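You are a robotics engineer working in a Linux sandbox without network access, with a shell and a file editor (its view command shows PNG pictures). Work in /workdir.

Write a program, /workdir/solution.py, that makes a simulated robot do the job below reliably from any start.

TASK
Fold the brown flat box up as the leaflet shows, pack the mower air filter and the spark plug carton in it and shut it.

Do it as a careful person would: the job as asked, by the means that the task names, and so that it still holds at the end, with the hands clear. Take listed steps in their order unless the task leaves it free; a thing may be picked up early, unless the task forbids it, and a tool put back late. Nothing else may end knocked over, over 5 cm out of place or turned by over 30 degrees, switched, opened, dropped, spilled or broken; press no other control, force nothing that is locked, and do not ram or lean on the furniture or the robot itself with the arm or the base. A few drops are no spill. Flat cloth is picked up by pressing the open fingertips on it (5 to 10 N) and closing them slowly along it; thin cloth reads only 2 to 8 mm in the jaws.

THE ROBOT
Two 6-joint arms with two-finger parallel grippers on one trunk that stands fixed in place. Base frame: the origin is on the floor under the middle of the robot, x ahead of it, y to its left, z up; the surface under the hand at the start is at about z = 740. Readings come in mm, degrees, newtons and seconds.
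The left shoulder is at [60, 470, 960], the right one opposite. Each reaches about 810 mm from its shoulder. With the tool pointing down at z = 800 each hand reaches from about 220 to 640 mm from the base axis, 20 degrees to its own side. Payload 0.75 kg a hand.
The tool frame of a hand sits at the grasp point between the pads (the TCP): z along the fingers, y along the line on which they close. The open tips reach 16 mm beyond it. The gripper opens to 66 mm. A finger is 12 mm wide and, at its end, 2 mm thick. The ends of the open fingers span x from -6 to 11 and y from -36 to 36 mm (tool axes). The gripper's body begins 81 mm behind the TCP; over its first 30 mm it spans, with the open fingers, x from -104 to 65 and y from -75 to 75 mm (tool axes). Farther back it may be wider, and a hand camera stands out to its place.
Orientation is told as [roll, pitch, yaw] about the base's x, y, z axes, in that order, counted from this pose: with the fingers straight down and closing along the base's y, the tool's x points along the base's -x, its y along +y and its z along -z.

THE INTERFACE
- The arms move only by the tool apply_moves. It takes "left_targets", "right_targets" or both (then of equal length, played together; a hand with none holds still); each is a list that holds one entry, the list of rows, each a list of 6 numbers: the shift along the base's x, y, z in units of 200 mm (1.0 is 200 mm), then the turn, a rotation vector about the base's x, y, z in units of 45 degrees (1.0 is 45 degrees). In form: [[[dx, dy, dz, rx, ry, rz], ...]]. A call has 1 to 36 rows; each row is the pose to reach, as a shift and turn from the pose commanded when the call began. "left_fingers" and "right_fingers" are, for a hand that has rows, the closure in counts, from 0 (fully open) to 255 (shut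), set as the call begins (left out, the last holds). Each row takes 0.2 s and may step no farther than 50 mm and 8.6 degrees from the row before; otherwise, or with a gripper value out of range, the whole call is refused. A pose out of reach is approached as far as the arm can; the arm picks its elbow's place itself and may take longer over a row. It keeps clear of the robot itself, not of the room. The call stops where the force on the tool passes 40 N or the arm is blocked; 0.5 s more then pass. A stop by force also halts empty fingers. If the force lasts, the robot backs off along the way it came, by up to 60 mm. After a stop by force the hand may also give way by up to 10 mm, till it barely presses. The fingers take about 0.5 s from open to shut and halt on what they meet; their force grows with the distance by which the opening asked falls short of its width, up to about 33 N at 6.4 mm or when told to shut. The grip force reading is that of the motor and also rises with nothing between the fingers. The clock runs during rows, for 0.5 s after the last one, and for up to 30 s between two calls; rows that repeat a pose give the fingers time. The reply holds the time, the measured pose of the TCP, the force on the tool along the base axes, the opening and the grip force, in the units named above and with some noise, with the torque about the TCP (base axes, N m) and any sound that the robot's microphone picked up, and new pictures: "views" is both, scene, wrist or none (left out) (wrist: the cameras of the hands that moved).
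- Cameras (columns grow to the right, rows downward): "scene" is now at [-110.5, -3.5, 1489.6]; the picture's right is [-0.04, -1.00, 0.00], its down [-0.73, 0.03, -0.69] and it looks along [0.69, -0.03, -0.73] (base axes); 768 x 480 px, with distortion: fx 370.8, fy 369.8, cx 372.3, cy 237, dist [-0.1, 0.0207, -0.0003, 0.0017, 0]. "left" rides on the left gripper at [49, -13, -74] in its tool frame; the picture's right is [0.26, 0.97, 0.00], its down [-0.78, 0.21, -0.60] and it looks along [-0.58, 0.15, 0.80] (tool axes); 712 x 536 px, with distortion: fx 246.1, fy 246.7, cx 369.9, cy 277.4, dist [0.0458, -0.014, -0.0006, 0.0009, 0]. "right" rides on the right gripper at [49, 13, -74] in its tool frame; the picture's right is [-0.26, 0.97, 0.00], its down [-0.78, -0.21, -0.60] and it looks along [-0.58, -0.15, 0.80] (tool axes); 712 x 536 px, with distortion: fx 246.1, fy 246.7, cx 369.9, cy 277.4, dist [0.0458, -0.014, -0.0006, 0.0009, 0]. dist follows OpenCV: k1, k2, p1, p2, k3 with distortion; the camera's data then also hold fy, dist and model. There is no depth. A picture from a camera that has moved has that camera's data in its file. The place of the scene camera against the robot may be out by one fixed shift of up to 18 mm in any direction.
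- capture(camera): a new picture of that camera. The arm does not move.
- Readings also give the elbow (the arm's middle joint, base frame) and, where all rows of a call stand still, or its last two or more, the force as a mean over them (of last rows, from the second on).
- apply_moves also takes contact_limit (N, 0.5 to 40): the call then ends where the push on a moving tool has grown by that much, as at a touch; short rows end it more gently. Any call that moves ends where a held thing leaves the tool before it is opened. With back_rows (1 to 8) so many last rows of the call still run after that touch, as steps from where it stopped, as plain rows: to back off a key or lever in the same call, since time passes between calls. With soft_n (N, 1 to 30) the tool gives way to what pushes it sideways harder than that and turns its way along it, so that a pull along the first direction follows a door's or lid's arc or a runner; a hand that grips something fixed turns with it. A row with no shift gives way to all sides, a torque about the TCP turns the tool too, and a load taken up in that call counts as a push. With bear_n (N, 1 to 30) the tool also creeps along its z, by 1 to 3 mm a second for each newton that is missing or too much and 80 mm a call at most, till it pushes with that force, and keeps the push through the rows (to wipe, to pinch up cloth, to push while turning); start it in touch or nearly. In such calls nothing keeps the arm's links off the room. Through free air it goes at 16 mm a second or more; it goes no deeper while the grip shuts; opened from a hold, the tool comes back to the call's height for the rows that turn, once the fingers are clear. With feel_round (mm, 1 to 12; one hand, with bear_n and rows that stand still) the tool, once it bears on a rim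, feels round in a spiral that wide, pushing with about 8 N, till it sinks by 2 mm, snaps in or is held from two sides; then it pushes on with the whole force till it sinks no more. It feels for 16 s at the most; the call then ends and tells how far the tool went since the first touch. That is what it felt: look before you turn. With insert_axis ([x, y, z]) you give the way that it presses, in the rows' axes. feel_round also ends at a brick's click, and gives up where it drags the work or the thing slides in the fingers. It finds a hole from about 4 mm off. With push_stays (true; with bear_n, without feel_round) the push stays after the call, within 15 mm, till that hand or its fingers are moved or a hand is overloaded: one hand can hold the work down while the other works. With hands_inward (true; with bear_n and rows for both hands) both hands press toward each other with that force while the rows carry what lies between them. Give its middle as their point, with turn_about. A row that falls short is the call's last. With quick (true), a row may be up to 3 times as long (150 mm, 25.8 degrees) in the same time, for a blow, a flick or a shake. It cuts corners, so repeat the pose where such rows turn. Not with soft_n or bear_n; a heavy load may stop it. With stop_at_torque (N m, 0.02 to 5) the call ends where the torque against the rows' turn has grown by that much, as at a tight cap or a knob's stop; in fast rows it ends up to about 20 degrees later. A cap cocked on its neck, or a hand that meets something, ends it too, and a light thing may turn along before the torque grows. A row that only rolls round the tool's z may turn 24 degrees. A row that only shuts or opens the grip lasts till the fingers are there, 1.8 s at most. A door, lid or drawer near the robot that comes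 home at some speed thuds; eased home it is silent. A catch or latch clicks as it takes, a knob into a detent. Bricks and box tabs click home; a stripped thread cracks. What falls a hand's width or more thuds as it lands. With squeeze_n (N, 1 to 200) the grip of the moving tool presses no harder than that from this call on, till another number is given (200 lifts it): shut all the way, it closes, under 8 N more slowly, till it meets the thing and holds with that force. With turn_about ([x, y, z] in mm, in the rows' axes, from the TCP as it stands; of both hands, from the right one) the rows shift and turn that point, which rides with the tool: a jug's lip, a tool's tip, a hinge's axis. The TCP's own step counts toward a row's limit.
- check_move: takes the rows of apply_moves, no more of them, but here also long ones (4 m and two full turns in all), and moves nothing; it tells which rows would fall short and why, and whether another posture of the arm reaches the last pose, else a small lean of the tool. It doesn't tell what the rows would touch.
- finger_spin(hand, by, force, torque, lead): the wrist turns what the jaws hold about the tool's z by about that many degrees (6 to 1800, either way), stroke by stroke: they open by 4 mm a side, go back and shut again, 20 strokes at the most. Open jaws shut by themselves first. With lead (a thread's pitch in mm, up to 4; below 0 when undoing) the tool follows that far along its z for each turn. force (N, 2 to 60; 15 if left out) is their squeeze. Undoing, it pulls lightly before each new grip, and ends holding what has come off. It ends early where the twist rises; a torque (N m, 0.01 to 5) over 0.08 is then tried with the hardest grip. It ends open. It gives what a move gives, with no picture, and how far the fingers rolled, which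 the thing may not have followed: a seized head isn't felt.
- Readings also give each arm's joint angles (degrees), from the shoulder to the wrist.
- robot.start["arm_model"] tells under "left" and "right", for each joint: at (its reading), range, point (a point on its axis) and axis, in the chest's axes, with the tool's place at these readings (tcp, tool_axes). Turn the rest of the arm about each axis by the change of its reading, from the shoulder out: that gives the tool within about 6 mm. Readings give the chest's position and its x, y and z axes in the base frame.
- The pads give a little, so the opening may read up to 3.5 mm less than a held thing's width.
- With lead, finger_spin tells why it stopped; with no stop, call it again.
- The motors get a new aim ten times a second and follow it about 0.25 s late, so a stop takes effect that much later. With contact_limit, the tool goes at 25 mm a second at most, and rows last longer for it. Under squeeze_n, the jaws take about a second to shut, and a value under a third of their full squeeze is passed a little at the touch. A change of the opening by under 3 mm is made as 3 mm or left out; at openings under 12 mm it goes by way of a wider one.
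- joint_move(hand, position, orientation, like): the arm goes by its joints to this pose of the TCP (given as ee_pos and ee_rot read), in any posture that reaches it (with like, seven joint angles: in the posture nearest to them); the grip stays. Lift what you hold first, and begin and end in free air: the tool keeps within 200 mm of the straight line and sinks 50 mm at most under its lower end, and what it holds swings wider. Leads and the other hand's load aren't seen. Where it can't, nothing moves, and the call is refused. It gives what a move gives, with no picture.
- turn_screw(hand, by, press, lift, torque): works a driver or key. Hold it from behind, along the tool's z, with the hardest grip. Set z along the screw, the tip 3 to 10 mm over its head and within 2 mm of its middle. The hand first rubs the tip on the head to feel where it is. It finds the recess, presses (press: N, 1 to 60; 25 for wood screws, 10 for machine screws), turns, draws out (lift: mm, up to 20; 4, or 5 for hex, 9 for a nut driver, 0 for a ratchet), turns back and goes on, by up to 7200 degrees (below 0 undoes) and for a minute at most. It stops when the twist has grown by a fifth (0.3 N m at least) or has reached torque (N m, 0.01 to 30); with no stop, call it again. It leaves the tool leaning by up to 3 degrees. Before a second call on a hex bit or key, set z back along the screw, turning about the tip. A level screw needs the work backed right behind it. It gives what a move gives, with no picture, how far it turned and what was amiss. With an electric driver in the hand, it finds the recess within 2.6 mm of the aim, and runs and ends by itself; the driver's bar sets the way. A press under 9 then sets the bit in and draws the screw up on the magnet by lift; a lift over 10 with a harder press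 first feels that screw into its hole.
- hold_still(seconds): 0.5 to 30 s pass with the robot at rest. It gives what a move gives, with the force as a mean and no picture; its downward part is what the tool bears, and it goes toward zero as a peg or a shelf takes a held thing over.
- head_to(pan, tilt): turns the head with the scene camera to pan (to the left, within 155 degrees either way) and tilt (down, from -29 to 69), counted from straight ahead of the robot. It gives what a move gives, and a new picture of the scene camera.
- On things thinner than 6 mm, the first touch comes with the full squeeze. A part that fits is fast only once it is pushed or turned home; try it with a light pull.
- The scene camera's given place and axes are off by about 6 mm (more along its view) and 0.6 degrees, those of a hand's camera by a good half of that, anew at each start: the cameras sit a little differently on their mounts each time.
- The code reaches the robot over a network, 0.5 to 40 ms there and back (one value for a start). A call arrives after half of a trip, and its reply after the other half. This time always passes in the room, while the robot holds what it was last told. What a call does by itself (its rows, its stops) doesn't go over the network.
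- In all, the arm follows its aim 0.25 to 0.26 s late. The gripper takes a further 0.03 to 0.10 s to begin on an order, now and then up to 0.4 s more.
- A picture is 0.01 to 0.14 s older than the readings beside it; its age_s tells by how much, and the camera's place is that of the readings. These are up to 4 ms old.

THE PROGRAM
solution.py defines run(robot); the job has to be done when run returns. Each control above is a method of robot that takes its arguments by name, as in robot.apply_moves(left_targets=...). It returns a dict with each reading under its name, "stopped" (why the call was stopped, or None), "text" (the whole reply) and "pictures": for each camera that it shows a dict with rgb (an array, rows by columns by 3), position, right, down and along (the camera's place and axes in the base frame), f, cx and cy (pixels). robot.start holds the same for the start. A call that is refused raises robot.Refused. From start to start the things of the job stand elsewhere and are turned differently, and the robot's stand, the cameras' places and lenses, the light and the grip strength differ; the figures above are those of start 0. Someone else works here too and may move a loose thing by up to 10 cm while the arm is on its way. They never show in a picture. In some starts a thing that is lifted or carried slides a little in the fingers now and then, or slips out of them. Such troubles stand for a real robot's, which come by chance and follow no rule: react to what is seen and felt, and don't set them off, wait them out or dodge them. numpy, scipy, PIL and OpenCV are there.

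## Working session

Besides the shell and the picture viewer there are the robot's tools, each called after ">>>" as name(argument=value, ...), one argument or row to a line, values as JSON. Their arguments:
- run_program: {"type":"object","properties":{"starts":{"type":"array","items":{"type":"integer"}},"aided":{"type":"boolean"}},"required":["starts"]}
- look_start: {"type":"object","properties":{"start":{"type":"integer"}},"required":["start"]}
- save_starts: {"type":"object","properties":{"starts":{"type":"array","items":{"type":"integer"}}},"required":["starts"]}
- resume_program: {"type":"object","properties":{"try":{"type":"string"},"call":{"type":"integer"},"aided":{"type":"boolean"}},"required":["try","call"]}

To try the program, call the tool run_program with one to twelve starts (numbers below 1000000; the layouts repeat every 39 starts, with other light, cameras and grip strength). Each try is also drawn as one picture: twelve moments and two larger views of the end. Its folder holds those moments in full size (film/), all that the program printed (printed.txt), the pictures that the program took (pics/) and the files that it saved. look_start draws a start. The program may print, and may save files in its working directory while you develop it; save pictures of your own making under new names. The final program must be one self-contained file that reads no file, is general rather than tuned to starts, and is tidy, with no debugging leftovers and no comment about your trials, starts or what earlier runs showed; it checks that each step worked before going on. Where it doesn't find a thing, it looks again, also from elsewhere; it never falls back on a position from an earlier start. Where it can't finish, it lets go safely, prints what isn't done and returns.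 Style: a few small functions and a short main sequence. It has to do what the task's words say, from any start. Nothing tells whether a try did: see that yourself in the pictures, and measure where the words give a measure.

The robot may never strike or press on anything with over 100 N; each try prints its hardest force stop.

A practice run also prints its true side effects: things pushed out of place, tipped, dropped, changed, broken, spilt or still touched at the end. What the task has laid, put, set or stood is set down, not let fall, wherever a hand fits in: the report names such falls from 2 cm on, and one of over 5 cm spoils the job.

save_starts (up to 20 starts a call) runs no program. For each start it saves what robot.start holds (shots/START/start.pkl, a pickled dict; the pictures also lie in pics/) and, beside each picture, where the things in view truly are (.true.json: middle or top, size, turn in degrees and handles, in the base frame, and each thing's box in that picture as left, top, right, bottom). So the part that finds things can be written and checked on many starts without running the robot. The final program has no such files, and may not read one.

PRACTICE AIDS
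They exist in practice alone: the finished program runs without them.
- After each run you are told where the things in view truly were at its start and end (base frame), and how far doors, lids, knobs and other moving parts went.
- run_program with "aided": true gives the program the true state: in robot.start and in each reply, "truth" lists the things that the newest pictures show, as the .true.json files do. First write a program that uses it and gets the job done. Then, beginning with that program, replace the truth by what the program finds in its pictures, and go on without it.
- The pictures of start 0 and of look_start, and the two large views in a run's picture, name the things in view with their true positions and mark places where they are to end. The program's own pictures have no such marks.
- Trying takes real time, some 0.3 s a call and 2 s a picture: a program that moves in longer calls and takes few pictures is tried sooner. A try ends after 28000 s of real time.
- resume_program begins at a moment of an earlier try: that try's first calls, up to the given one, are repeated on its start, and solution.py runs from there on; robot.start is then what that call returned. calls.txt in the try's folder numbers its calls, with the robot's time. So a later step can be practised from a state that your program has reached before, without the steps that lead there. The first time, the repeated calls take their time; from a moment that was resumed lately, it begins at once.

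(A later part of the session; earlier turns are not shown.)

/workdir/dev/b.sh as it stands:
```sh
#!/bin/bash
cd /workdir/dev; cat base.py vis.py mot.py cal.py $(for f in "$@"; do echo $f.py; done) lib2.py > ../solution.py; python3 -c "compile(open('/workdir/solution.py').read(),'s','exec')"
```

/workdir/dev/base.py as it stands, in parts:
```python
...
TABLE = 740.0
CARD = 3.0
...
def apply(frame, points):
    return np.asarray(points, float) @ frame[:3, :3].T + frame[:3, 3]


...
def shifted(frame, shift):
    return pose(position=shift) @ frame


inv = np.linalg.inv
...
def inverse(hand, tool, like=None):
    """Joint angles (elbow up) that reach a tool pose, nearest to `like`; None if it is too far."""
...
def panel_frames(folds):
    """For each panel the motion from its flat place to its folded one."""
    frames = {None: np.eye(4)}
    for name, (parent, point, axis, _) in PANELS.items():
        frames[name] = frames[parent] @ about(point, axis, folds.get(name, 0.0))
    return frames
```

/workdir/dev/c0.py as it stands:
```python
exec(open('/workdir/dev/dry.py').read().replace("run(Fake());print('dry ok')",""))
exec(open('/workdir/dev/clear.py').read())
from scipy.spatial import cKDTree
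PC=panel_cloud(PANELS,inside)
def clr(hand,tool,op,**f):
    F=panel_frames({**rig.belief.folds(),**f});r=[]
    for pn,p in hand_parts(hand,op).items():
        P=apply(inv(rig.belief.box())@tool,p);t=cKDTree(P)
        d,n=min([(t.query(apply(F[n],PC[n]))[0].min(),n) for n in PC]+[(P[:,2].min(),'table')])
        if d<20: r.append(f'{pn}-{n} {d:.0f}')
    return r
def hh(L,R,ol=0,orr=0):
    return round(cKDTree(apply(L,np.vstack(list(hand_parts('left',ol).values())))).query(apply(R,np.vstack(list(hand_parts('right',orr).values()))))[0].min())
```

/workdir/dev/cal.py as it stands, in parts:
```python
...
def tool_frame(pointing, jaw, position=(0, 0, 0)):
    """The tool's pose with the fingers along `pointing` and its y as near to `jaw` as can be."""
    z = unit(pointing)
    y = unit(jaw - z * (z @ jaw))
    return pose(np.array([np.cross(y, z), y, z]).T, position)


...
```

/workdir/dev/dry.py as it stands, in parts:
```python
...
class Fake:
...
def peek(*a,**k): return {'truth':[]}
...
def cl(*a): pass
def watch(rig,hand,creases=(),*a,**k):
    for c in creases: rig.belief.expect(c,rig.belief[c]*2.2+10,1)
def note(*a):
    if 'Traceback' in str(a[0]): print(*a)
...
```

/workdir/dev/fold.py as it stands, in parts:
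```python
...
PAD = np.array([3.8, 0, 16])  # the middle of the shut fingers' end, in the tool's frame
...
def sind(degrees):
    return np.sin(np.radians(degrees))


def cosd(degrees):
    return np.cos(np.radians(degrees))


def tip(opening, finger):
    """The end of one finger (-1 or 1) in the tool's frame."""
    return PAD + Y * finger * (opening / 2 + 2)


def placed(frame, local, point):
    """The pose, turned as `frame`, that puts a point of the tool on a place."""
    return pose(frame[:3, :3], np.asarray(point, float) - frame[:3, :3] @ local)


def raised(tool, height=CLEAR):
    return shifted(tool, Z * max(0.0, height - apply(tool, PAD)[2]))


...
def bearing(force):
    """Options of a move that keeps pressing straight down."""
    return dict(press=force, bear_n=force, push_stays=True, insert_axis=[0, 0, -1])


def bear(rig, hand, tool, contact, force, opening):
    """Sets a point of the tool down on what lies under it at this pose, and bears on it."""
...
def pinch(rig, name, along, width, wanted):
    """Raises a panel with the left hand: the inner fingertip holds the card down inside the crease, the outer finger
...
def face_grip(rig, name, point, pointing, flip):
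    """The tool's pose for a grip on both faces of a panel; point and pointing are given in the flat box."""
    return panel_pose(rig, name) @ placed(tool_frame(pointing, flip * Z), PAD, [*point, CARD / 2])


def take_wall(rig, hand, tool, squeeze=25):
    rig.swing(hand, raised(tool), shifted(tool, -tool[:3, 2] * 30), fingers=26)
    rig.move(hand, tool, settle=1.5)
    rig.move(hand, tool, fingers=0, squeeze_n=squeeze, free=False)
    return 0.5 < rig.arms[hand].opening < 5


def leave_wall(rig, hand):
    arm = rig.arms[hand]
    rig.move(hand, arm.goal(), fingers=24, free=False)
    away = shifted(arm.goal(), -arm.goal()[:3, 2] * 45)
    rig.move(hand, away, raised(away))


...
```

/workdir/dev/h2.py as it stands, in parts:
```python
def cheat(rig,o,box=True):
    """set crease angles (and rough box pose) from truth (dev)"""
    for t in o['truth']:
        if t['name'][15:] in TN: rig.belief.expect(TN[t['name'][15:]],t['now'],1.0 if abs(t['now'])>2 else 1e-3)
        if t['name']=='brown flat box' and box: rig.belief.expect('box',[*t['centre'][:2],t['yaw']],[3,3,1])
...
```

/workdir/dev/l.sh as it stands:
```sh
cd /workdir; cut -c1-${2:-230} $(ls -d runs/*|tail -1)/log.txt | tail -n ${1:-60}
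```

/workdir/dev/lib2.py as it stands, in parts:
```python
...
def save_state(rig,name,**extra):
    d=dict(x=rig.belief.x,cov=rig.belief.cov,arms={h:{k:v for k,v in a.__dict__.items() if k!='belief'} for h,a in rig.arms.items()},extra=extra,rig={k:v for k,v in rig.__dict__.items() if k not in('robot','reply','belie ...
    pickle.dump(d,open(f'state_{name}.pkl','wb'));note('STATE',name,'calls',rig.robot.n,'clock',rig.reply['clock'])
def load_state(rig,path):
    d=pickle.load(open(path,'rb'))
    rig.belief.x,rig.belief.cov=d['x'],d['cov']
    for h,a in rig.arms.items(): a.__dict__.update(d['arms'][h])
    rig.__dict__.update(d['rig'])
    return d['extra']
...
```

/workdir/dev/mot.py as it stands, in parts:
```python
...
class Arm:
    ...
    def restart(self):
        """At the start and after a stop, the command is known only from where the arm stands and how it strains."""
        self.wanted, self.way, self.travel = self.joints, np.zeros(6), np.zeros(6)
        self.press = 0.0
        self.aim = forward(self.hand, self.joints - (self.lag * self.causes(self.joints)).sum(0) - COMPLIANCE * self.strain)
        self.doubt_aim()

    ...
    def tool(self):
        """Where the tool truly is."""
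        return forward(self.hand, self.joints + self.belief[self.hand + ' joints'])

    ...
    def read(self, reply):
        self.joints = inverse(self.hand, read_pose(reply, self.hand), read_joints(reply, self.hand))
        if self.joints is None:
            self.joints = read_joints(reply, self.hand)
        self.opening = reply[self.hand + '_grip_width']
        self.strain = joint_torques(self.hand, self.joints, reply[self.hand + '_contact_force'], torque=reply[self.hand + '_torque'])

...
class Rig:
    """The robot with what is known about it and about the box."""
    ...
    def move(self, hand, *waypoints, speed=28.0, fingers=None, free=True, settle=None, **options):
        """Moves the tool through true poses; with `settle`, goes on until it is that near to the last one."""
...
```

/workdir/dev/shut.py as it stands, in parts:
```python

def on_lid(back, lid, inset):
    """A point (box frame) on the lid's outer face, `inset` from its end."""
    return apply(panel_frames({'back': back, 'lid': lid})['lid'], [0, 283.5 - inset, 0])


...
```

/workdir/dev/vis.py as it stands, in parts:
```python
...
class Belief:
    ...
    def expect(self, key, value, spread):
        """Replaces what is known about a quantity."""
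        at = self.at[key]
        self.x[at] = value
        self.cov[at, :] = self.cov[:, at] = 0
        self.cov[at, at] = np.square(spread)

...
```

>>> resume_program(
  try="runs/050_start4",
  call=593,
  aided=true,
)

```text
start 4: the program ran to its end; ended at 1182 s after 39 calls; force stops 0; side effects: spares box lid is still touched; picture: runs/051_start4/film.png
truly, at the start (base frame, mm): brown flat box middle [303.0, 89.0, 741.0], turned 20.0 degrees; mower air filter middle [387.0, -162.0, 750.0], turned -9.0 degrees; brown flat box inside top [302.0, 91.0, 743.0], turned 20.0 degrees; spark plug carton middle [323.0, -303.0, 751.0], turned -81.0 degrees; brown flat box right side middle [412.0, 129.0, 741.0], turned to 0.0 degrees (shut 90.0, open 0.0); brown flat box front wall middle [340.0, -11.0, 741.0], turned to -0.0 degrees (shut 90.0, open 0.0); brown flat box wall top middle [349.0, -37.0, 741.0], turned to -0.0 degrees (shut 90.0, open 0.0); brown flat box right front ear middle [449.0, 28.0, 741.0], turned to -0.0 degrees (shut 90.0, open 0.0); brown flat box back wall middle [266.0, 189.0, 741.0], turned to -0.0 degrees (shut 90.0, open 0.0); brown flat box inner wall middle [359.0, -62.0, 741.0], turned to -0.0 degrees (shut 90.0, open 0.0); brown flat box left side middle [194.0, 49.0, 741.0], turned to 0.0 degrees (shut 90.0, open 0.0); brown flat box right back ear middle [375.0, 228.0, 741.0], turned to 0.0 degrees (shut 90.0, open 0.0); brown flat box left front ear middle [231.0, -52.0, 741.0], turned to -0.0 degrees (shut 90.0, open 0.0); leaflet middle [635.0, 157.0, 873.0], turned -86.0 degrees; brown flat box lid middle [231.0, 284.0, 741.0], turned to -0.0 degrees (shut 90.0, open 0.0); brown flat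 box right lid wing middle [330.0, 323.0, 741.0], turned to 0.0 degrees (shut 90.0, open 0.0)
truly, at the end (base frame, mm): brown flat box middle [433.0, 42.0, 742.0], turned 1.0 degrees; mower air filter middle [387.0, -162.0, 750.0], turned -9.0 degrees; spark plug carton middle [323.0, -303.0, 751.0], turned -81.0 degrees; brown flat box lid middle [433.0, 62.0, 827.0], turned to 67.1 degrees (shut 90.0, open 0.0); brown flat box lid flap middle [434.0, -12.0, 846.0], turned to 99.4 degrees (shut 90.0, open 0.0); brown flat box wall top middle [434.0, -37.0, 790.0], turned to 92.6 degrees (shut 90.0, open 0.0); brown flat box front wall middle [434.0, -40.0, 766.0], turned to 89.4 degrees (shut 90.0, open 0.0); brown flat box inner wall middle [434.0, -33.0, 766.0], turned to 86.6 degrees (shut 90.0, open 0.0); brown flat box right lid wing middle [517.0, 51.0, 813.0], turned to 101.2 degrees (shut 90.0, open 0.0); brown flat box left lid wing middle [346.0, 49.0, 813.0], turned to 89.3 degrees (shut 90.0, open 0.0); brown flat box right side middle [525.0, 43.0, 766.0], turned to 89.6 degrees (shut 90.0, open 0.0); brown flat box back wall middle [432.0, 126.0, 766.0], turned to 83.8 degrees (shut 90.0, open 0.0); brown flat box left side middle [342.0, 41.0, 766.0], turned to 89.6 degrees (shut 90.0, open 0.0); brown flat box right back ear middle [497.0, 121.0, 766.0], turned to 89.2 degrees (shut 90.0, open 0.0); brown flat box left back ear middle [368.0, 119.0, 766.0], turned to 89.5 degrees (shut 90.0, open 0.0); leaflet middle [635.0, 157.0, 873.0], turned -86.0 degrees
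truly, parts that move: brown flat box right side turns from 90 (shut) to 0 (open) degrees: 0 at the start, 0 to 89.6 on the way, 89.6 at the end; brown flat box front wall turns from 90 (shut) to 0 (open) degrees: -0 at the start, -0 to 90.5 on the way, 89.4 at the end; brown flat box wall top turns from 90 (shut) to 0 (open) degrees: -0 at the start, -0 to 92.6 on the way, 92.6 at the end; brown flat box right front ear turns from 90 (shut) to 0 (open) degrees: -0 at the start, -0 to -0 on the way, -0 at the end; brown flat box back wall turns from 90 (shut) to 0 (open) degrees: -0 at the start, -0 to 90.7 on the way, 83.8 at the end; brown flat box inner wall turns from 90 (shut) to 0 (open) degrees: -0 at the start, -0 to 97.6 on the way, 86.6 at the end; brown flat box left side turns from 90 (shut) to 0 (open) degrees: 0 at the start, 0 to 89.6 on the way, 89.6 at the end; brown flat box right back ear turns from 90 (shut) to 0 (open) degrees: 0 at the start, 0 to 91.9 on the way, 89.2 at the end
```

```bash
cd /workdir; dev/l.sh 250 170 | grep -v "P 7 F\|cheat" | tail -42
```

```text
r tips [  0.4 -71.9  88.2] z [ -0.2  35.1 -45.3] err [ 0.5 -1.4  0.9] P 0 F [-4. -4.  2.] w 0.0 16.2 t 1129.7 
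r tips [  1.7 -71.2  63.1] z [  0.3  35.2 -45.2] err [ 1.6 -0.7 -0.3] P 0 F [3. 2. 1.] w 0.0 16.2 t 1132.1 
r tips [  1.  -70.8  58.9] z [  0.3  35.3 -45.1] err [ 0.9 -0.3  1.6] P 0 F [2. 1. 2.] w 0.0 15.3 t 1133.2 
r tips [ -0.7 -72.5  54.3] z [  0.1  35.2 -45.2] err [-0.7 -2.  -3.1] P 18 F [ 6.  3. 15.] w 0.0 16.1 t 1134.7 
r tips [ -0.6 -72.4  54.1] z [  0.2  35.3 -45.1] err [-0.7 -1.9 -3.2] P 18 F [ 0. -0. 17.] w 0.0 15.9 t 1135.7 
l tips [  3.5 287.7  73.2] [  3.5 291.9  69.1] z [  0.3 -40.3 -40.7] err [-0.4  0.3  0.1] P 0 F [2. 1. 2.] w 5.9 0.0 t 1141.9 
l tips [  2.2 233.7  70.4] z [  0.  -40.4 -40.6] err [-1.6 -0.8 -0.7] P 0 F [-1.  1. -2.] w 0.0 6.1 t 1143.8 
l tips [  1.6  57.8 163.3] z [ -0.2 -40.4 -40.6] err [-2.1  2.4 -3.4] P 0 F [-6.  5.  1.] w 0.0 6.0 t 1148.1 
l tips [  2.3 -22.7 105.5] z [ -0.3 -40.3 -40.8] err [-1.4  1.9 -0.3] P 0 F [-5.  5.  4.] w 0.0 5.7 t 1151.5 
PEEK 0  1151.5 [436.0, 58.0, 741.0] 0 t0 front=90.5 rim=89.7 inner=89.5 back=90.5 lid=61.3 flap=93.1 side+=89.2 back ear+=90.1 wing+=101.4 side-=89.2 back ear-=90.1 wing-
STATE m calls 11 clock 1151.5
l tips [  2.2 -25.  100.3] z [ -0.3 -40.3 -40.8] err [-1.5  1.5  0.1] P 0 F [-5.  4.  4.] w 0.0 5.8 t 1152.6 
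PEEK 1  1152.6 [436.0, 58.0, 741.0] 0 t0 lid=64.4 flap=100.3
l tips [  2.1 -27.8  94.2] z [ -0.4 -40.2 -40.8] err [-1.6  2.   1.6] P 0 F [-8.  8.  7.] w 0.0 6.0 t 1153.9 
PEEK 2  1153.9 [436.0, 58.0, 742.0] 0 t0 rim=90.2 lid=67.6 flap=106.0
l tips [  2.4 -30.4  87.1] z [ -0.2 -40.3 -40.7] err [-1.3  1.4  0.4] P 0 F [-6.  4.  4.] w 0.0 5.9 t 1155.1 
PEEK 3  1155.1 [436.0, 58.0, 742.0] 0 t0 front=89.4 rim=91.9 inner=87.3 lid=71.8 flap=112.3 back ear+=90.4 back ear-=90.7
l tips [  2.4 -31.8  79.9] z [ -0.3 -40.2 -40.9] err [-1.4  1.7 -0.7] P 0 F [-5.  4.  4.] w 0.0 5.5 t 1156.2 
PEEK 4  1156.2 [436.0, 57.0, 742.0] 0 t0 rim=92.3 inner=86.8 back=88.3 lid=77.8 flap=117.0 back ear+=89.6
l tips [  2.7 -33.4  75.4] z [ -0.3 -40.3 -40.7] err [-1.   1.9  2.8] P 0 F [-9.  9.  8.] w 0.0 6.0 t 1157.6 
PEEK 5  1157.6 [436.0, 57.0, 741.0] 0 t0 lid=80.1 flap=120.6
r tips [ -1.3 -68.   48.5] z [  0.3  35.7 -44.8] err [-1.4  2.3 -9. ] P 0 F [-4. -4. 10.] w 0.0 16.1 t 1159.1 
r tips [   0.7 -140.7   66. ] z [  0.1  35.5 -45. ] err [  0.6  -0.2 -16.3] P 0 F [ 6.  4. -4.] w 0.0 15.6 t 1161.8 
PEEK 6  1161.8 [435.0, 45.0, 741.0] 1 t0 back=86.7 lid=82.9 flap=99.4 back ear-=89.4
l tips [  1.7 -35.2  62.6] z [  0.1 -37.2 -43.6] err [-2.1  1.3 -1.8] P 0 F [-7.  5.  4.] w 0.0 5.8 t 1163.2 
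PEEK 7  1163.2 [436.0, 46.0, 741.0] 1 t0 back=87.5 lid=87.6
l tips [  2.  -35.7  55.7] z [ -0.3 -34.3 -45.9] err [-1.7  1.6 -0.4] P 0 F [-6.  6.  3.] w 0.0 6.0 t 1164.5 
PEEK 8  1164.5 [436.0, 46.0, 741.0] 1 t0 back=88.2 lid=90.8
l tips [  1.4 -36.3  50.5] z [ -0.5 -32.6 -47.1] err [-2.3  1.1 -1.5] P 0 F [-6.  5.  2.] w 0.0 5.9 t 1165.6 
PEEK 9  1165.6 [435.0, 46.0, 741.0] 1 t0 back=88.8 lid=93.0
l tips [  1.6 -37.3  48.7] z [ -0.3 -32.9 -46.9] err [-2.1  0.2 -3.3] P 12 F [-4.  6. 18.] w 0.0 6.1 t 1167.0 
PEEK 10  1167.0 [435.0, 46.0, 741.0] 1 t0 back=90.6 lid=92.2 flap=101.4 side+=89.6 back ear+=91.8 side-=89.6 back ear-=91.8
l tips [  1.9 -37.6  48.4] z [ -0.1 -33.  -46.8] err [-1.8 -0.  -3.6] P 24 F [-5.  6. 33.] w 0.0 5.9 t 1168.3 
PEEK 11  1168.3 [435.0, 46.0, 741.0] 1 t0 flap=101.9
l tips [  0.7 -36.3 106.1] z [ -0.5 -32.1 -47.4] err [ -3.    1.  -15.7] P 0 F [ 0. -1. -3.] w 0.0 5.8 t 1176.4 
PEEK 12  1176.4 [433.0, 42.0, 741.0] 1 t0 back=84.0 lid=68.1 flap=99.4 back ear+=89.2 back ear-=89.5
PEEK 13  1176.4 [433.0, 42.0, 742.0] 1 t0 lid=67.1
```

```bash
cd /workdir
grep -n STATE runs/043_start4/log.txt; grep -n "PEEK\|LOOK" runs/043_start4/log.txt | cut -c1-200 | tail -22
```

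```text
70:STATE j calls 66 clock 945.1
143:STATE k calls 135 clock 1074.5
7:PEEK 0 last 8.0 833.0 [386.0, 108.0, 742.0] 2 t0 rim=81.4 inner=97.6 flap=0.4 side+=88.9 back ear+=88.6 wing+=101.6 side-=88.9 front ear-=89.6 back ear-=89.1 wing-=27.2
13:LOOK 1 left 191 (524, 0.49412844828945757) [395.1 105.2   0.5] front=87 rim=81 inner=98 side+=89 front ear+=90 back ear+=89 wing+=102 side-=89 front ear-=90 back ear-=89 | TRUE [394.0, 106.0, 742.0
24:PEEK 2 last 7.5 858.1 [403.0, 103.0, 742.0] 0 t0 wing-=61.1
31:LOOK 3 left 172 (529, 0.46458466676374127) [412.7 101.1   0.2] front=88 wing-=33 | TRUE [412.0, 102.0, 742.0] 1 t0 wing-=33.0
42:PEEK 4 last 11.2 886.9 [410.0, 103.0, 742.0] 1 t0 wing-=136.9
50:LOOK 5 left 150 (495, 0.4222439021722412) [421.6  99.7   0.5] wing-=79 | TRUE [421.0, 101.0, 742.0] 1 t0 wing-=80.0
60:PEEK 6 last 21.3 923.7 [419.0, 101.0, 742.0] 1 t0 wing-=150.1
68:LOOK 7 left 171 (492, 0.5077135092730701) [425.2  95.9   0.2] wing-=90 | TRUE [425.0, 97.0, 742.0] 1 t0 wing-=89.4
77:PEEK 8 last 6.1 958.7 [426.0, 99.0, 742.0] 1 t0 flap=26.1
83:LOOK 9 left 39 (209, 1.0357512200070433) [427.1  91.9   0.3] flap=39 wing-=89 | TRUE [426.0, 90.0, 742.0] 1 t0 flap=9.8
94:PEEK 10 last 2.7 984.0 [424.0, 83.0, 742.0] 0 t0 flap=61.6
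102:LOOK 11 left 25 (204, 1.3524828318722846) [427.8  78.8   1.2] front=90 flap=54 | TRUE [424.0, 73.0, 742.0] 0 t0 flap=33.1
114:PEEK 12 last 4.7 1014.8 [425.0, 75.0, 742.0] 0 t0 flap=154.0
122:LOOK 13 left 0  [425.1  70.   -0.4] flap=93 | TRUE [427.0, 65.0, 742.0] 0 t0 flap=92.2
133:PEEK 14 last 10.1 1052.9 [428.0, 66.0, 742.0] 0 t0 flap=165.5
141:LOOK 15 left 0  [427.  65.   0.] flap=96 | TRUE [432.0, 61.0, 742.0] 0 t0 flap=99.5
```

```bash
cd /workdir; awk '$2>980 && $2<1003' runs/043_start4/calls.txt | tr '\n' ';'
python3 - <<'E'
s=open('/workdir/dev/shut.py').read()
a=s.index('def on_lid')
s=s[:a]+'''def on_card(name, place, **folds):
    """A point (box frame) on a panel's outer face, in the middle of the box's width; `place` is its y on the flat box."""
    return apply(panel_frames(folds)[name], [0, place, 0])


def lid_pusher(rig, back, lid=0.0, inset=34.0, opening=0.0, lean=45.0):
    """The left tool's pose that bears on the lid's outer face with its upper finger, `inset` from the lid's end."""
    frame = tool_frame([0, -sind(lean), -cosd(lean)], Y)
    return rig.belief.box() @ placed(frame, PAD - Y * (opening / 2 + 1), on_card('lid', 283.5 - inset, back=back, lid=lid))


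def push_back_wall(rig, below):
    """The left fingers go under the lid, where it would be at the angle `below`, and push it upright."""
    start = lid_pusher(rig, below)
    behind = shifted(start, rig.belief.box()[:3, 1] * 55)
    rig.move('left', raised(rig.arms['left'].goal(), TABLE + 170), raised(behind, TABLE + 170), behind, fingers=6, settle=2)
    rig.move('left', start, fingers=0)
    rig.move('left', *[lid_pusher(rig, back) for back in np.linspace(below, 91, 9)], lid_pusher(rig, 91, 12), speed=14, free=False)


def raise_lid(rig, angle=68):
    """The right hand holds the tray. The left takes the flap and pulls lid and back wall up together, which
    makes the back wall's crease the softer one, and then pushes them upright."""
    box = rig.C = rig.belief.box()

    def lifted(back, pull):
        frames = panel_frames({'back': back, 'flap': rig.belief['flap']})
        grip = placed(tool_frame(-Y, -Z), PAD, [0, 299, CARD / 2])
        return shifted(box @ frames['flap'] @ grip, (box @ frames['lid'])[:3, 1] * pull)

    note('grip', take_wall(rig, 'right', face_grip(rig, 'side-', (-121, -25), [cosd(35), sind(35), 0], -1)))
    note('grip', take_wall(rig, 'left', lifted(0, 0)))
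    rig.move('left', *[lifted(back, 2) for back in np.linspace(0, angle, 7)], speed=14, free=False)
    peek(rig)
    rig.move('left', *[lifted(back, 0) for back in np.linspace(angle, 22, 4)], speed=18, free=False)
    leave_wall(rig, 'left')
    peek(rig)
    push_back_wall(rig, 7)
    rig.robot.hold_still(seconds=4)
    rig.move('left', *[lid_pusher(rig, back) for back in (75, 60, 45, 30)], shifted(lid_pusher(rig, 30), box[:3, 1] * 55), speed=20, free=False)
    leave_wall(rig, 'right')
    peek(rig)


def shut_lid(rig):
    box = rig.C = rig.belief.box()
    left, right, flap = rig.arms['left'], rig.arms['right'], rig.belief['flap']

    def poke(point, lean=50):
        return box @ placed(tool_frame([0, sind(lean), -cosd(lean)], Y), PAD, point)

    def straddle(lid):
        return lid_pusher(rig, 90, lid, 108, 55, np.interp(lid, [60, 78], [40, 26]))

    bear(rig, 'right', poke([0, -77.5, 53]), PAD, 18, 0)
    rig.move('right', right.goal(), **bearing(18))
    push_back_wall(rig, 25)
    rig.move('left', lid_pusher(rig, 91, 12, 60), speed=10, free=False)
    rig.move('left', lid_pusher(rig, 91, 20, 75, 55), lid_pusher(rig, 91, 35, 95, 55), straddle(56), fingers=55, speed=10, free=False)
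    peek(rig)
    save_state(rig, 'm')
    rig.move('right', poke([0, -80, 70]), poke([0, -112, 85]), poke([0, -100, 138]), speed=15, free=False)
    rig.move('right', poke(on_card('flap', 307.5, back=90, lid=56, flap=flap - 15)), settle=1.5)
    peek(rig)
    extra = np.zeros(3)
    for lid, angle in ((58, flap + 5), (60, 80), (63, 92), (68, 100), (72, 103), (75, 104), (77.5, 104)):
        goal = poke(on_card('flap', 307.5, back=90, lid=lid, flap=angle))
        rig.move('right', shifted(goal, extra), speed=5, free=False)
        rig.move('left', straddle(lid), speed=5, free=False)
        pushed = (left.tool() - left.goal())[:3, 3] @ box[:3, 1]
        extra += 0.8 * ((goal - right.tool())[:3, 3] + box[:3, 1] * pushed)
        peek(rig, 'right', f'{lid} {angle:.0f} extra {extra}')
    rig.move('right', poke([0, -90, 66]), poke([0, -90, 95]), poke([0, -52, 90]), speed=10, free=False)
    peek(rig)
    rig.move('right', poke([0, -52, 52]), speed=6, free=False)
    peek(rig)
    rig.move('right', poke([0, -52, 52]), **bearing(12))
    peek(rig)
    rig.move('left', shifted(left.goal(), [0, 40, 50]), free=False)
    rig.move('right', poke([0, -52, 80]), poke([0, -130, 110]), speed=10, free=False)
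    peek(rig)
    rig.robot.hold_still(seconds=20)
    peek(rig, 'right')
'''
open('/workdir/dev/shut.py','w').write(s)
E
cat > dev/e26.py <<'E'
def main(rig):
    load_state(rig,'/workdir/runs/043_start4/state_j.pkl')
    for arm in rig.arms.values(): arm.read(rig.robot.start);arm.restart()
    rig.belief.expect('flap',33,1)
    o=peek(rig);cheat(rig,o);cl(rig,'scene')
    watch(rig,'left')
    pinch(rig,'flap',0,40.8,64)
    rig.belief.expect('flap',62,1)
    watch(rig,'left');o=peek(rig);cheat(rig,o)
    raise_lid(rig)
    o=peek(rig);cheat(rig,o);save_state(rig,'l')
    shut_lid(rig)
E
dev/b.sh h2 fold front shut e26; python3 dev/dry.py
```

```text
517 980.5 s apply_moves;518 982.3 s apply_moves;519 984.0 s apply_moves;520 984.0 s capture;521 987.5 s hold_still;522 988.9 s apply_moves;523 990.6 s apply_moves;524 992.4 s apply_moves;525 994.1 s apply_moves;526 995.6 s apply_moves;527 997.8 s apply_moves;528 997.8 s capture;529 1000.5 s apply_moves;530 1002.0 s apply_moves;dry ok
```

>>> resume_program(
  try="runs/043_start4",
  call=528,
  aided=true,
)

```text
start 4: the program ran to its end; ended at 1162 s after 98 calls; force stops 0; side effects: spares box lid is still touched; picture: runs/052_start4/film.png
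truly, at the start (base frame, mm): brown flat box middle [303.0, 89.0, 741.0], turned 20.0 degrees; mower air filter middle [387.0, -162.0, 750.0], turned -9.0 degrees; brown flat box inside top [302.0, 91.0, 743.0], turned 20.0 degrees; spark plug carton middle [323.0, -303.0, 751.0], turned -81.0 degrees; brown flat box right side middle [412.0, 129.0, 741.0], turned to 0.0 degrees (shut 90.0, open 0.0); brown flat box front wall middle [340.0, -11.0, 741.0], turned to -0.0 degrees (shut 90.0, open 0.0); brown flat box wall top middle [349.0, -37.0, 741.0], turned to -0.0 degrees (shut 90.0, open 0.0); brown flat box right front ear middle [449.0, 28.0, 741.0], turned to -0.0 degrees (shut 90.0, open 0.0); brown flat box back wall middle [266.0, 189.0, 741.0], turned to -0.0 degrees (shut 90.0, open 0.0); brown flat box inner wall middle [359.0, -62.0, 741.0], turned to -0.0 degrees (shut 90.0, open 0.0); brown flat box left side middle [194.0, 49.0, 741.0], turned to 0.0 degrees (shut 90.0, open 0.0); brown flat box right back ear middle [375.0, 228.0, 741.0], turned to 0.0 degrees (shut 90.0, open 0.0); brown flat box left front ear middle [231.0, -52.0, 741.0], turned to -0.0 degrees (shut 90.0, open 0.0); leaflet middle [635.0, 157.0, 873.0], turned -86.0 degrees; brown flat box lid middle [231.0, 284.0, 741.0], turned to -0.0 degrees (shut 90.0, open 0.0); brown flat box right lid wing middle [330.0, 323.0, 741.0], turned to 0.0 degrees (shut 90.0, open 0.0)
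truly, at the end (base frame, mm): brown flat box middle [431.0, 66.0, 742.0], turned 1.0 degrees; mower air filter middle [387.0, -162.0, 750.0], turned -9.0 degrees; brown flat box inside top [431.0, 67.0, 743.0], turned 1.0 degrees; spark plug carton middle [323.0, -303.0, 751.0], turned -81.0 degrees; brown flat box lid middle [430.0, 147.0, 857.0], turned to 48.4 degrees (shut 90.0, open 0.0); brown flat box wall top middle [432.0, -13.0, 791.0], turned to 89.7 degrees (shut 90.0, open 0.0); brown flat box back wall middle [430.0, 159.0, 763.0], turned to 60.4 degrees (shut 90.0, open 0.0); brown flat box front wall middle [432.0, -16.0, 766.0], turned to 89.4 degrees (shut 90.0, open 0.0); brown flat box right lid wing middle [513.0, 129.0, 854.0], turned to 100.8 degrees (shut 90.0, open 0.0); brown flat box left lid wing middle [343.0, 127.0, 854.0], turned to 88.7 degrees (shut 90.0, open 0.0); brown flat box inner wall middle [432.0, -9.0, 766.0], turned to 89.4 degrees (shut 90.0, open 0.0); brown flat box left back ear middle [365.0, 143.0, 766.0], turned to 89.3 degrees (shut 90.0, open 0.0); brown flat box right back ear middle [494.0, 145.0, 766.0], turned to 88.9 degrees (shut 90.0, open 0.0); brown flat box lid flap middle [430.0, 116.0, 948.0], turned to -1.7 degrees (shut 90.0, open 0.0); brown flat box left side middle [339.0, 64.0, 766.0], turned to 89.2 degrees (shut 90.0, open 0.0); brown flat box right side middle [523.0, 67.0, 766.0], turned to 89.2 degrees (shut 90.0, open 0.0)
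truly, parts that move: brown flat box right side turns from 90 (shut) to 0 (open) degrees: 0 at the start, 0 to 89.2 on the way, 89.2 at the end; brown flat box front wall turns from 90 (shut) to 0 (open) degrees: -0 at the start, -0 to 90.5 on the way, 89.4 at the end; brown flat box wall top turns from 90 (shut) to 0 (open) degrees: -0 at the start, -0 to 89.8 on the way, 89.7 at the end; brown flat box right front ear turns from 90 (shut) to 0 (open) degrees: -0 at the start, -0 to 89.6 on the way, 89.6 at the end; brown flat box back wall turns from 90 (shut) to 0 (open) degrees: -0 at the start, -0.2 to 90.5 on the way, 60.4 at the end; brown flat box inner wall turns from 90 (shut) to 0 (open) degrees: -0 at the start, -0 to 97.6 on the way, 89.4 at the end; brown flat box left side turns from 90 (shut) to 0 (open) degrees: 0 at the start, 0 to 89.2 on the way, 89.2 at the end; brown flat box right back ear turns from 90 (shut) to 0 (open) degrees: 0 at the start, 0 to 90.1 on the way, 88.9 at the end
```

```bash
cd /workdir; dev/l.sh 250 170 | grep -v "P 7 F\|cheat" | grep -B100 "STATE l" | grep "PEEK\|stop\|grip"; dev/l.sh 250 170 | grep -A100 "STATE l"
```

```text
PEEK 0  997.8 [424.0, 73.0, 742.0] 0 t0 rim=81.4 inner=97.6 flap=33.1 side+=88.8 back ear+=88.5 wing+=101.4 side-=88.8 back ear-=89.1 wing-=89.3
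PEEK 2 last 33.7 1014.0 [426.0, 73.0, 742.0] 0 t0 flap=105.9
PEEK 4  1027.1 [428.0, 69.0, 742.0] 0 t0 
grip True
grip True
PEEK 5  1049.0 [428.0, 70.0, 743.0] 0 t1 front=89.5 back=57.5 lid=11.8 flap=58.8
PEEK 6  1055.2 [428.0, 70.0, 741.0] 0 t0 back=19.6 lid=-0.2 flap=60.2
PEEK 7  1079.0 [428.0, 70.0, 741.0] 0 t0 back=41.1 lid=0.2 back ear+=89.6 back ear-=90.0
PEEK 8  1079.0 [428.0, 70.0, 741.0] 0 t0 
STATE l calls 47 clock 1079.0
r tips [  5.1 -79.4  82.1] z [  0.9  44.7 -35.9] err [ 1.1 -2.1 -1.2] P 0 F [-1. -1.  3.] w 0.0 23.6 t 1084.0 
r tips [  4.6 -79.   58.2] z [  0.3  43.8 -36.9] err [ 0.8 -1.5 -0.8] P 0 F [-6. -4.  3.] w 0.0 23.2 t 1086.4 
r tips [  4.3 -77.4  53.6] z [  0.1  43.8 -36.9] err [0.4 0.1 0.6] P 0 F [-5. -5.  3.] w 0.0 23.2 t 1087.8 
r tips [  4.2 -77.1  51.8] z [  0.5  43.9 -36.8] err [ 0.3  0.4 -1.2] P 18 F [ 4.  3. 15.] w 0.0 23.4 t 1089.3 
r tips [  4.1 -77.   51.7] z [  0.5  43.9 -36.8] err [ 0.2  0.5 -1.3] P 18 F [ 0.  1. 15.] w 0.0 23.1 t 1090.2 
l tips [  2.8 288.5  71.6] [  2.8 292.7  67.4] z [ -0.1 -40.4 -40.6] err [-0.9  0.5 -0.9] P 0 F [0. 0. 3.] w 5.9 0.1 t 1093.1 
l tips [  3.4 234.   70.4] z [ -0.1 -40.6 -40.5] err [-0.3 -1.1 -0.1] P 0 F [ 3.  1. -3.] w 0.0 5.9 t 1095.0 
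l tips [  1.7  58.  161.3] z [ -0.2 -40.3 -40.8] err [-2.1  1.9 -4.7] P 0 F [-6.  5.  1.] w 0.0 6.2 t 1099.3 
l tips [  3.1  63.  138.6] z [ -0.  -40.3 -40.8] err [-0.7  1.  -2.1] P 0 F [2. 1. 2.] w 0.0 5.7 t 1101.1 
l tips [ 2.7 44.4 79. ] [ 2.5 87.2 42.9] z [  0.3 -37.  -43.8] err [-1.3 -1.   2.3] P 0 F [-4.  3.  5.] w 56.0 1.6 t 1104.0 
PEEK 9  1104.0 [428.0, 70.0, 741.0] 0 t0 front=90.5 rim=89.7 back=90.5 lid=52.7 side+=89.2 back ear+=90.1 side-=89.2
STATE m calls 59 clock 1104.0
r tips [  2.5 -99.9 125.3] z [ -0.   44.  -36.7] err [ -1.3   0.1 -12.8] P 0 F [ 0.  1. -4.] w 0.0 23.6 t 1106.7 
r tips [  7.1 -70.5 134.6] z [  0.4  44.  -36.8] err [ 3.2 -1.3  1.7] P 0 F [ 0. -5.  1.] w 0.0 23.6 t 1112.1 
PEEK 10  1112.1 [430.0, 60.0, 741.0] 0 t0 front=89.4 inner=89.4 lid=43.7 flap=56.4
r tips [  4.5 -66.  123. ] z [  0.2  44.1 -36.6] err [0.6 3.1 3.2] P 0 F [ 0. -2.  1.] w 0.0 23.7 t 1113.6 
l tips [ 4.7 44.4 78.8] [ 4.8 87.1 42.8] z [  0.3 -37.  -43.8] err [ 0.8 -0.2  3.5] P 0 F [-7.  7.  9.] w 55.8 0.3 t 1114.5 
PEEK 11 58 65 extra [-0.6 -2.5 -2. ] 1114.5 [430.0, 60.0, 741.0] 0 t0 flap=67.4 front ear-=89.6
r tips [  3.3 -64.9 112.2] z [  0.2  44.3 -36.4] err [0.  5.1 4.5] P 0 F [ 1. -2.  3.] w 0.0 23.3 t 1116.1 
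l tips [ 4.4 43.4 78. ] [ 4.6 86.2 41.9] z [  0.2 -37.  -43.8] err [ 0.6 -0.2  4. ] P 0 F [-6.  6.  9.] w 56.0 0.7 t 1117.0 
PEEK 12 60 80 extra [-0.3 -4.5 -3.4] 1117.0 [430.0, 60.0, 741.0] 0 t0 lid=45.3 flap=69.4
r tips [  2.3 -65.1 100.1] z [ -0.1  44.3 -36.3] err [-1.2  5.6  4.5] P 0 F [0. 0. 2.] w 0.0 23.2 t 1118.5 
l tips [ 4.4 42.5 76.2] [ 4.4 86.5 41.5] z [  0.4 -35.5 -45. ] err [ 0.5 -0.   3.9] P 0 F [-4.  6.  6.] w 56.0 1.5 t 1119.7 
PEEK 13 63 92 extra [ 0.8 -4.9 -3.5] 1119.7 [430.0, 60.0, 741.0] 0 t0 lid=47.7 flap=60.9
r tips [  2.9 -65.3  85.6] z [  0.   44.4 -36.2] err [-1.6  6.2  4.3] P 0 F [-1. -1.  2.] w 0.0 23.5 t 1121.2 
l tips [ 4.8 40.8 75.4] [ 5.  86.8 44.3] z [  0.8 -32.1 -47.4] err [ 0.9 -0.2  6.9] P 0 F [-4.  6.  6.] w 55.6 0.6 t 1122.5 
PEEK 14 68 100 extra [ 0.7 -5.2 -3.2] 1122.5 [430.0, 58.0, 741.0] 0 t0 lid=50.2
r tips [  3.6 -66.3  76.3] z [  0.1  44.5 -36.1] err [-1.   6.3  5.3] P 0 F [1. 1. 3.] w 0.0 24.0 t 1124.0 
l tips [ 5.1 38.4 74.1] [ 5.4 86.1 45.1] z [  1.  -29.7 -49. ] err [ 1.2 -1.3  8.2] P 0 F [-8.  7.  9.] w 55.8 1.0 t 1125.2 
PEEK 15 72 103 extra [ 0.5 -6.5 -4. ] 1125.2 [431.0, 56.0, 741.0] 0 t0 lid=51.7 flap=60.5
r tips [  4.  -67.5  68.1] z [  0.1  44.6 -36. ] err [-0.4  7.   5.7] P 0 F [0. 1. 2.] w 0.0 23.6 t 1126.5 
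l tips [ 5.6 37.3 72.6] [ 5.7 86.2 45.4] z [  1.  -27.8 -50.1] err [ 1.6 -1.6  8.8] P 0 F [-8.  7. 13.] w 56.0 0.9 t 1127.6 
PEEK 16 75 104 extra [ 0.2 -6.5 -3.2] 1127.6 [432.0, 56.0, 741.0] 1 t0 lid=54.6 flap=59.7
r tips [  4.5 -70.9  59.5] z [  0.1  44.4 -36.2] err [0.5 4.2 3. ] P 0 F [-2. -2.  2.] w 0.0 23.4 t 1128.8 
l tips [ 5.7 36.3 71.3] [ 5.8 86.1 45.6] z [  0.8 -26.3 -50.9] err [ 1.7 -2.   9.3] P 0 F [-7.  8. 16.] w 56.0 1.8 t 1129.9 
PEEK 17 77.5 104 extra [-0.6 -5.4 -0.8] 1129.9 [432.0, 56.0, 741.0] 1 t0 lid=56.9 flap=62.2
r tips [  5.7 -53.6  90.5] z [  0.2  44.  -36.7] err [ 1.8 -1.6  0.5] P 0 F [ -7. -14.   2.] w 0.0 23.2 t 1132.8 
PEEK 18  1132.8 [432.0, 56.0, 741.0] 1 t0 lid=60.2 flap=-34.4 back ear+=89.7
r tips [  4.5 -49.7  57.6] z [  0.1  44.4 -36.2] err [0.7 2.2 5.4] P 0 F [ -5. -12.   5.] w 0.0 23.4 t 1135.2 
PEEK 19  1135.2 [432.0, 56.0, 744.0] 1 t2 back=85.3 lid=74.5 flap=-24.1 back ear+=89.2 wing+=101.1 back ear-=89.2 wing-=88.9
r tips [  4.5 -52.1  42. ] z [  0.1  44.  -36.7] err [  0.6  -0.1 -10.1] P 12 F [ -1. -10.  11.] w 0.0 23.2 t 1136.5 
PEEK 20  1136.5 [432.0, 61.0, 741.0] 1 t0 back=85.8 lid=78.2 flap=-30.4
l tips [  2.   77.9 107.5] [  2.4 127.8  83.4] z [ -0.1 -25.  -51.6] err [-1.6 -0.7 -3.5] P 0 F [ 5. -4. -4.] w 55.4 0.0 t 1138.4 
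r tips [   2.1 -123.2  100.1] z [  0.   44.6 -36. ] err [ -1.7   6.6 -10.1] P 0 F [ 6.  5. -4.] w 0.0 23.9 t 1141.8 
PEEK 21  1141.8 [431.0, 66.0, 741.0] 1 t0 back=61.5 lid=48.5 flap=-1.7
PEEK 22  1141.8 [431.0, 66.0, 742.0] 1 t0 back=60.4
```

```bash
cd /workdir
python3 - <<'E'
s=open('/workdir/dev/shut.py').read()
a=s.index('def shut_lid')
s=s[:a]+'''def corner_grip(rig, lid, flap):
    """The right tool's pose and opening with one fingertip on the lid and the other on the flap."""
    upper, lower = on_card('lid', 283.5 - 26, back=90, lid=lid), on_card('flap', 283.5 + 25, back=90, lid=lid, flap=flap)
    across = upper - lower
    return rig.belief.box() @ placed(tool_frame(np.cross(across, X), across), PAD, (upper + lower) / 2), np.linalg.norm(across) - 1


def shut_lid(rig):
    box = rig.C = rig.belief.box()
    left, right, flap = rig.arms['left'], rig.arms['right'], rig.belief['flap']

    def poke(point, lean=50):
        return box @ placed(tool_frame([0, sind(lean), -cosd(lean)], Y), PAD, point)

    bear(rig, 'right', poke([0, -77.5, 53]), PAD, 22, 0)
    push_back_wall(rig, 25)
    rig.move('left', lid_pusher(rig, 91, 12, 60), speed=10, free=False)
    rig.move('left', lid_pusher(rig, 91, 20, 75, 55), lid_pusher(rig, 91, 35, 95, 55), lid_pusher(rig, 90, 57, 108, 55, 40), fingers=55, speed=10, free=False)
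    peek(rig)
    save_state(rig, 'm')
    rig.move('right', poke([0, -77.5, 75]), speed=6, free=False)
    peek(rig)
    high, opening = corner_grip(rig, 42, flap - 25)
    rig.move('right', poke([0, -120, 110]), poke([0, -110, 190], 25), shifted(high, Z * 25), fingers=opening, settle=2)
    peek(rig)
    rig.move('right', *[corner_grip(rig, lid, flap - 25)[0] for lid in (42, 48, 54, 60)], speed=10, free=False)
    peek(rig)
    extra = np.zeros(3)
    for lid, angle in ((60, flap), (61, 78), (63, 92), (68, 100), (72, 103), (75, 104), (77.5, 104)):
        goal, opening = corner_grip(rig, lid, angle)
        rig.move('right', shifted(goal, extra), fingers=opening, squeeze_n=200, speed=5, free=False)
        left.read(rig.reply)
        pushed = (inv(box) @ left.tool())[:3] @ [*tip(left.opening, 1), 1]
        extra += 0.8 * ((goal - right.tool())[:3, 3] + box[:3, 1] * (pushed[1] - 85.5) - extra * 0)
        peek(rig, 'right', f'{lid} {angle:.0f} extra {extra} pushed {pushed}')
    right.contact = tip(opening, 1)
    upper = [on_card('lid', 283.5 - 24, back=90, lid=lid) for lid in (78, 84, 90)]
    rig.move('right', *[shifted(box @ placed(tool_frame([0, sind(lean), -cosd(lean)], Y), tip(50, 1), point), extra * [0, 0, 1]) for point, lean in zip(upper, (20, 8, 0))], fingers=50, speed=6, free=False)
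    peek(rig)
    rig.move('right', right.goal(), press=12)
    peek(rig)
    rig.move('left', shifted(left.goal(), [0, 40, 50]), free=False)
    rig.move('right', shifted(right.goal(), Z * 30), shifted(right.goal(), [0, -100, 80]), speed=10, free=False)
    peek(rig)
    rig.robot.hold_still(seconds=20)
    peek(rig, 'right')
'''
open('/workdir/dev/shut.py','w').write(s)
E
cat > dev/e27.py <<'E'
def main(rig):
    load_state(rig,'/workdir/runs/052_start4/state_l.pkl')
    for arm in rig.arms.values(): arm.read(rig.robot.start)
    shut_lid(rig)
E
dev/b.sh h2 fold front shut e27; python3 dev/dry.py; python3 - <<'E'
exec(open('/workdir/dev/c0.py').read())
rig=Rig(Fake());load_state(rig,'/workdir/runs/052_start4/state_l.pkl');box=rig.belief.box()
L=lid_pusher(rig, 90, 57, 108, 55, 40)
for l,f in [(42,35),(50,35),(60,35),(60,60),(63,92),(72,103),(77.5,104)]:
    R,op=corner_grip(rig,l,f)
    print(l,f,round(op),(inv(box)@R)[:3,2:].T.ravel(),clr('right',R,op,back=90,lid=l,flap=max(f,60)),hh(L,R,55,op),inverse('right',R))
E
```

```text
Traceback: too far [431.8  -3.3 941.4] [ 0.  0. -1.]
Traceback (most recent call last):
  File "<string>", line 1135, in run
  File "<string>", line 1085, in main
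  File "<string>", line 1059, in shut_lid
  File "<string>", line 648, in move
Trouble: the right arm cannot follow its path

dry ok
42 35 49 [  0.   -0.5  -0.9   3.8 -15.4 172.3] [] 0 None
50 35 49 [  0.   -0.4  -0.9   3.8 -31.4 157.6] [] 17 None
60 35 49 [  0.   -0.2  -1.    3.8 -48.3 136.4] [] 34 None
60 60 45 [  0.   -0.   -1.    3.8 -50.4 131.5] [] 55 None
63 92 37 [  0.    0.3  -1.    3.8 -53.8 118.9] [] 88 [48.8 50.5 50.1 12.8 66.2 45. ]
72 103 33 [  0.    0.5  -0.8   3.8 -61.8  95.6] [] 104 [45.  44.7 70.2 31.7 45.7 26.4]
77.5 104 33 [  0.    0.6  -0.8   3.8 -65.3  81.6] [] 111 [43.4 44.6 76.  44.3 40.  13.5]
```

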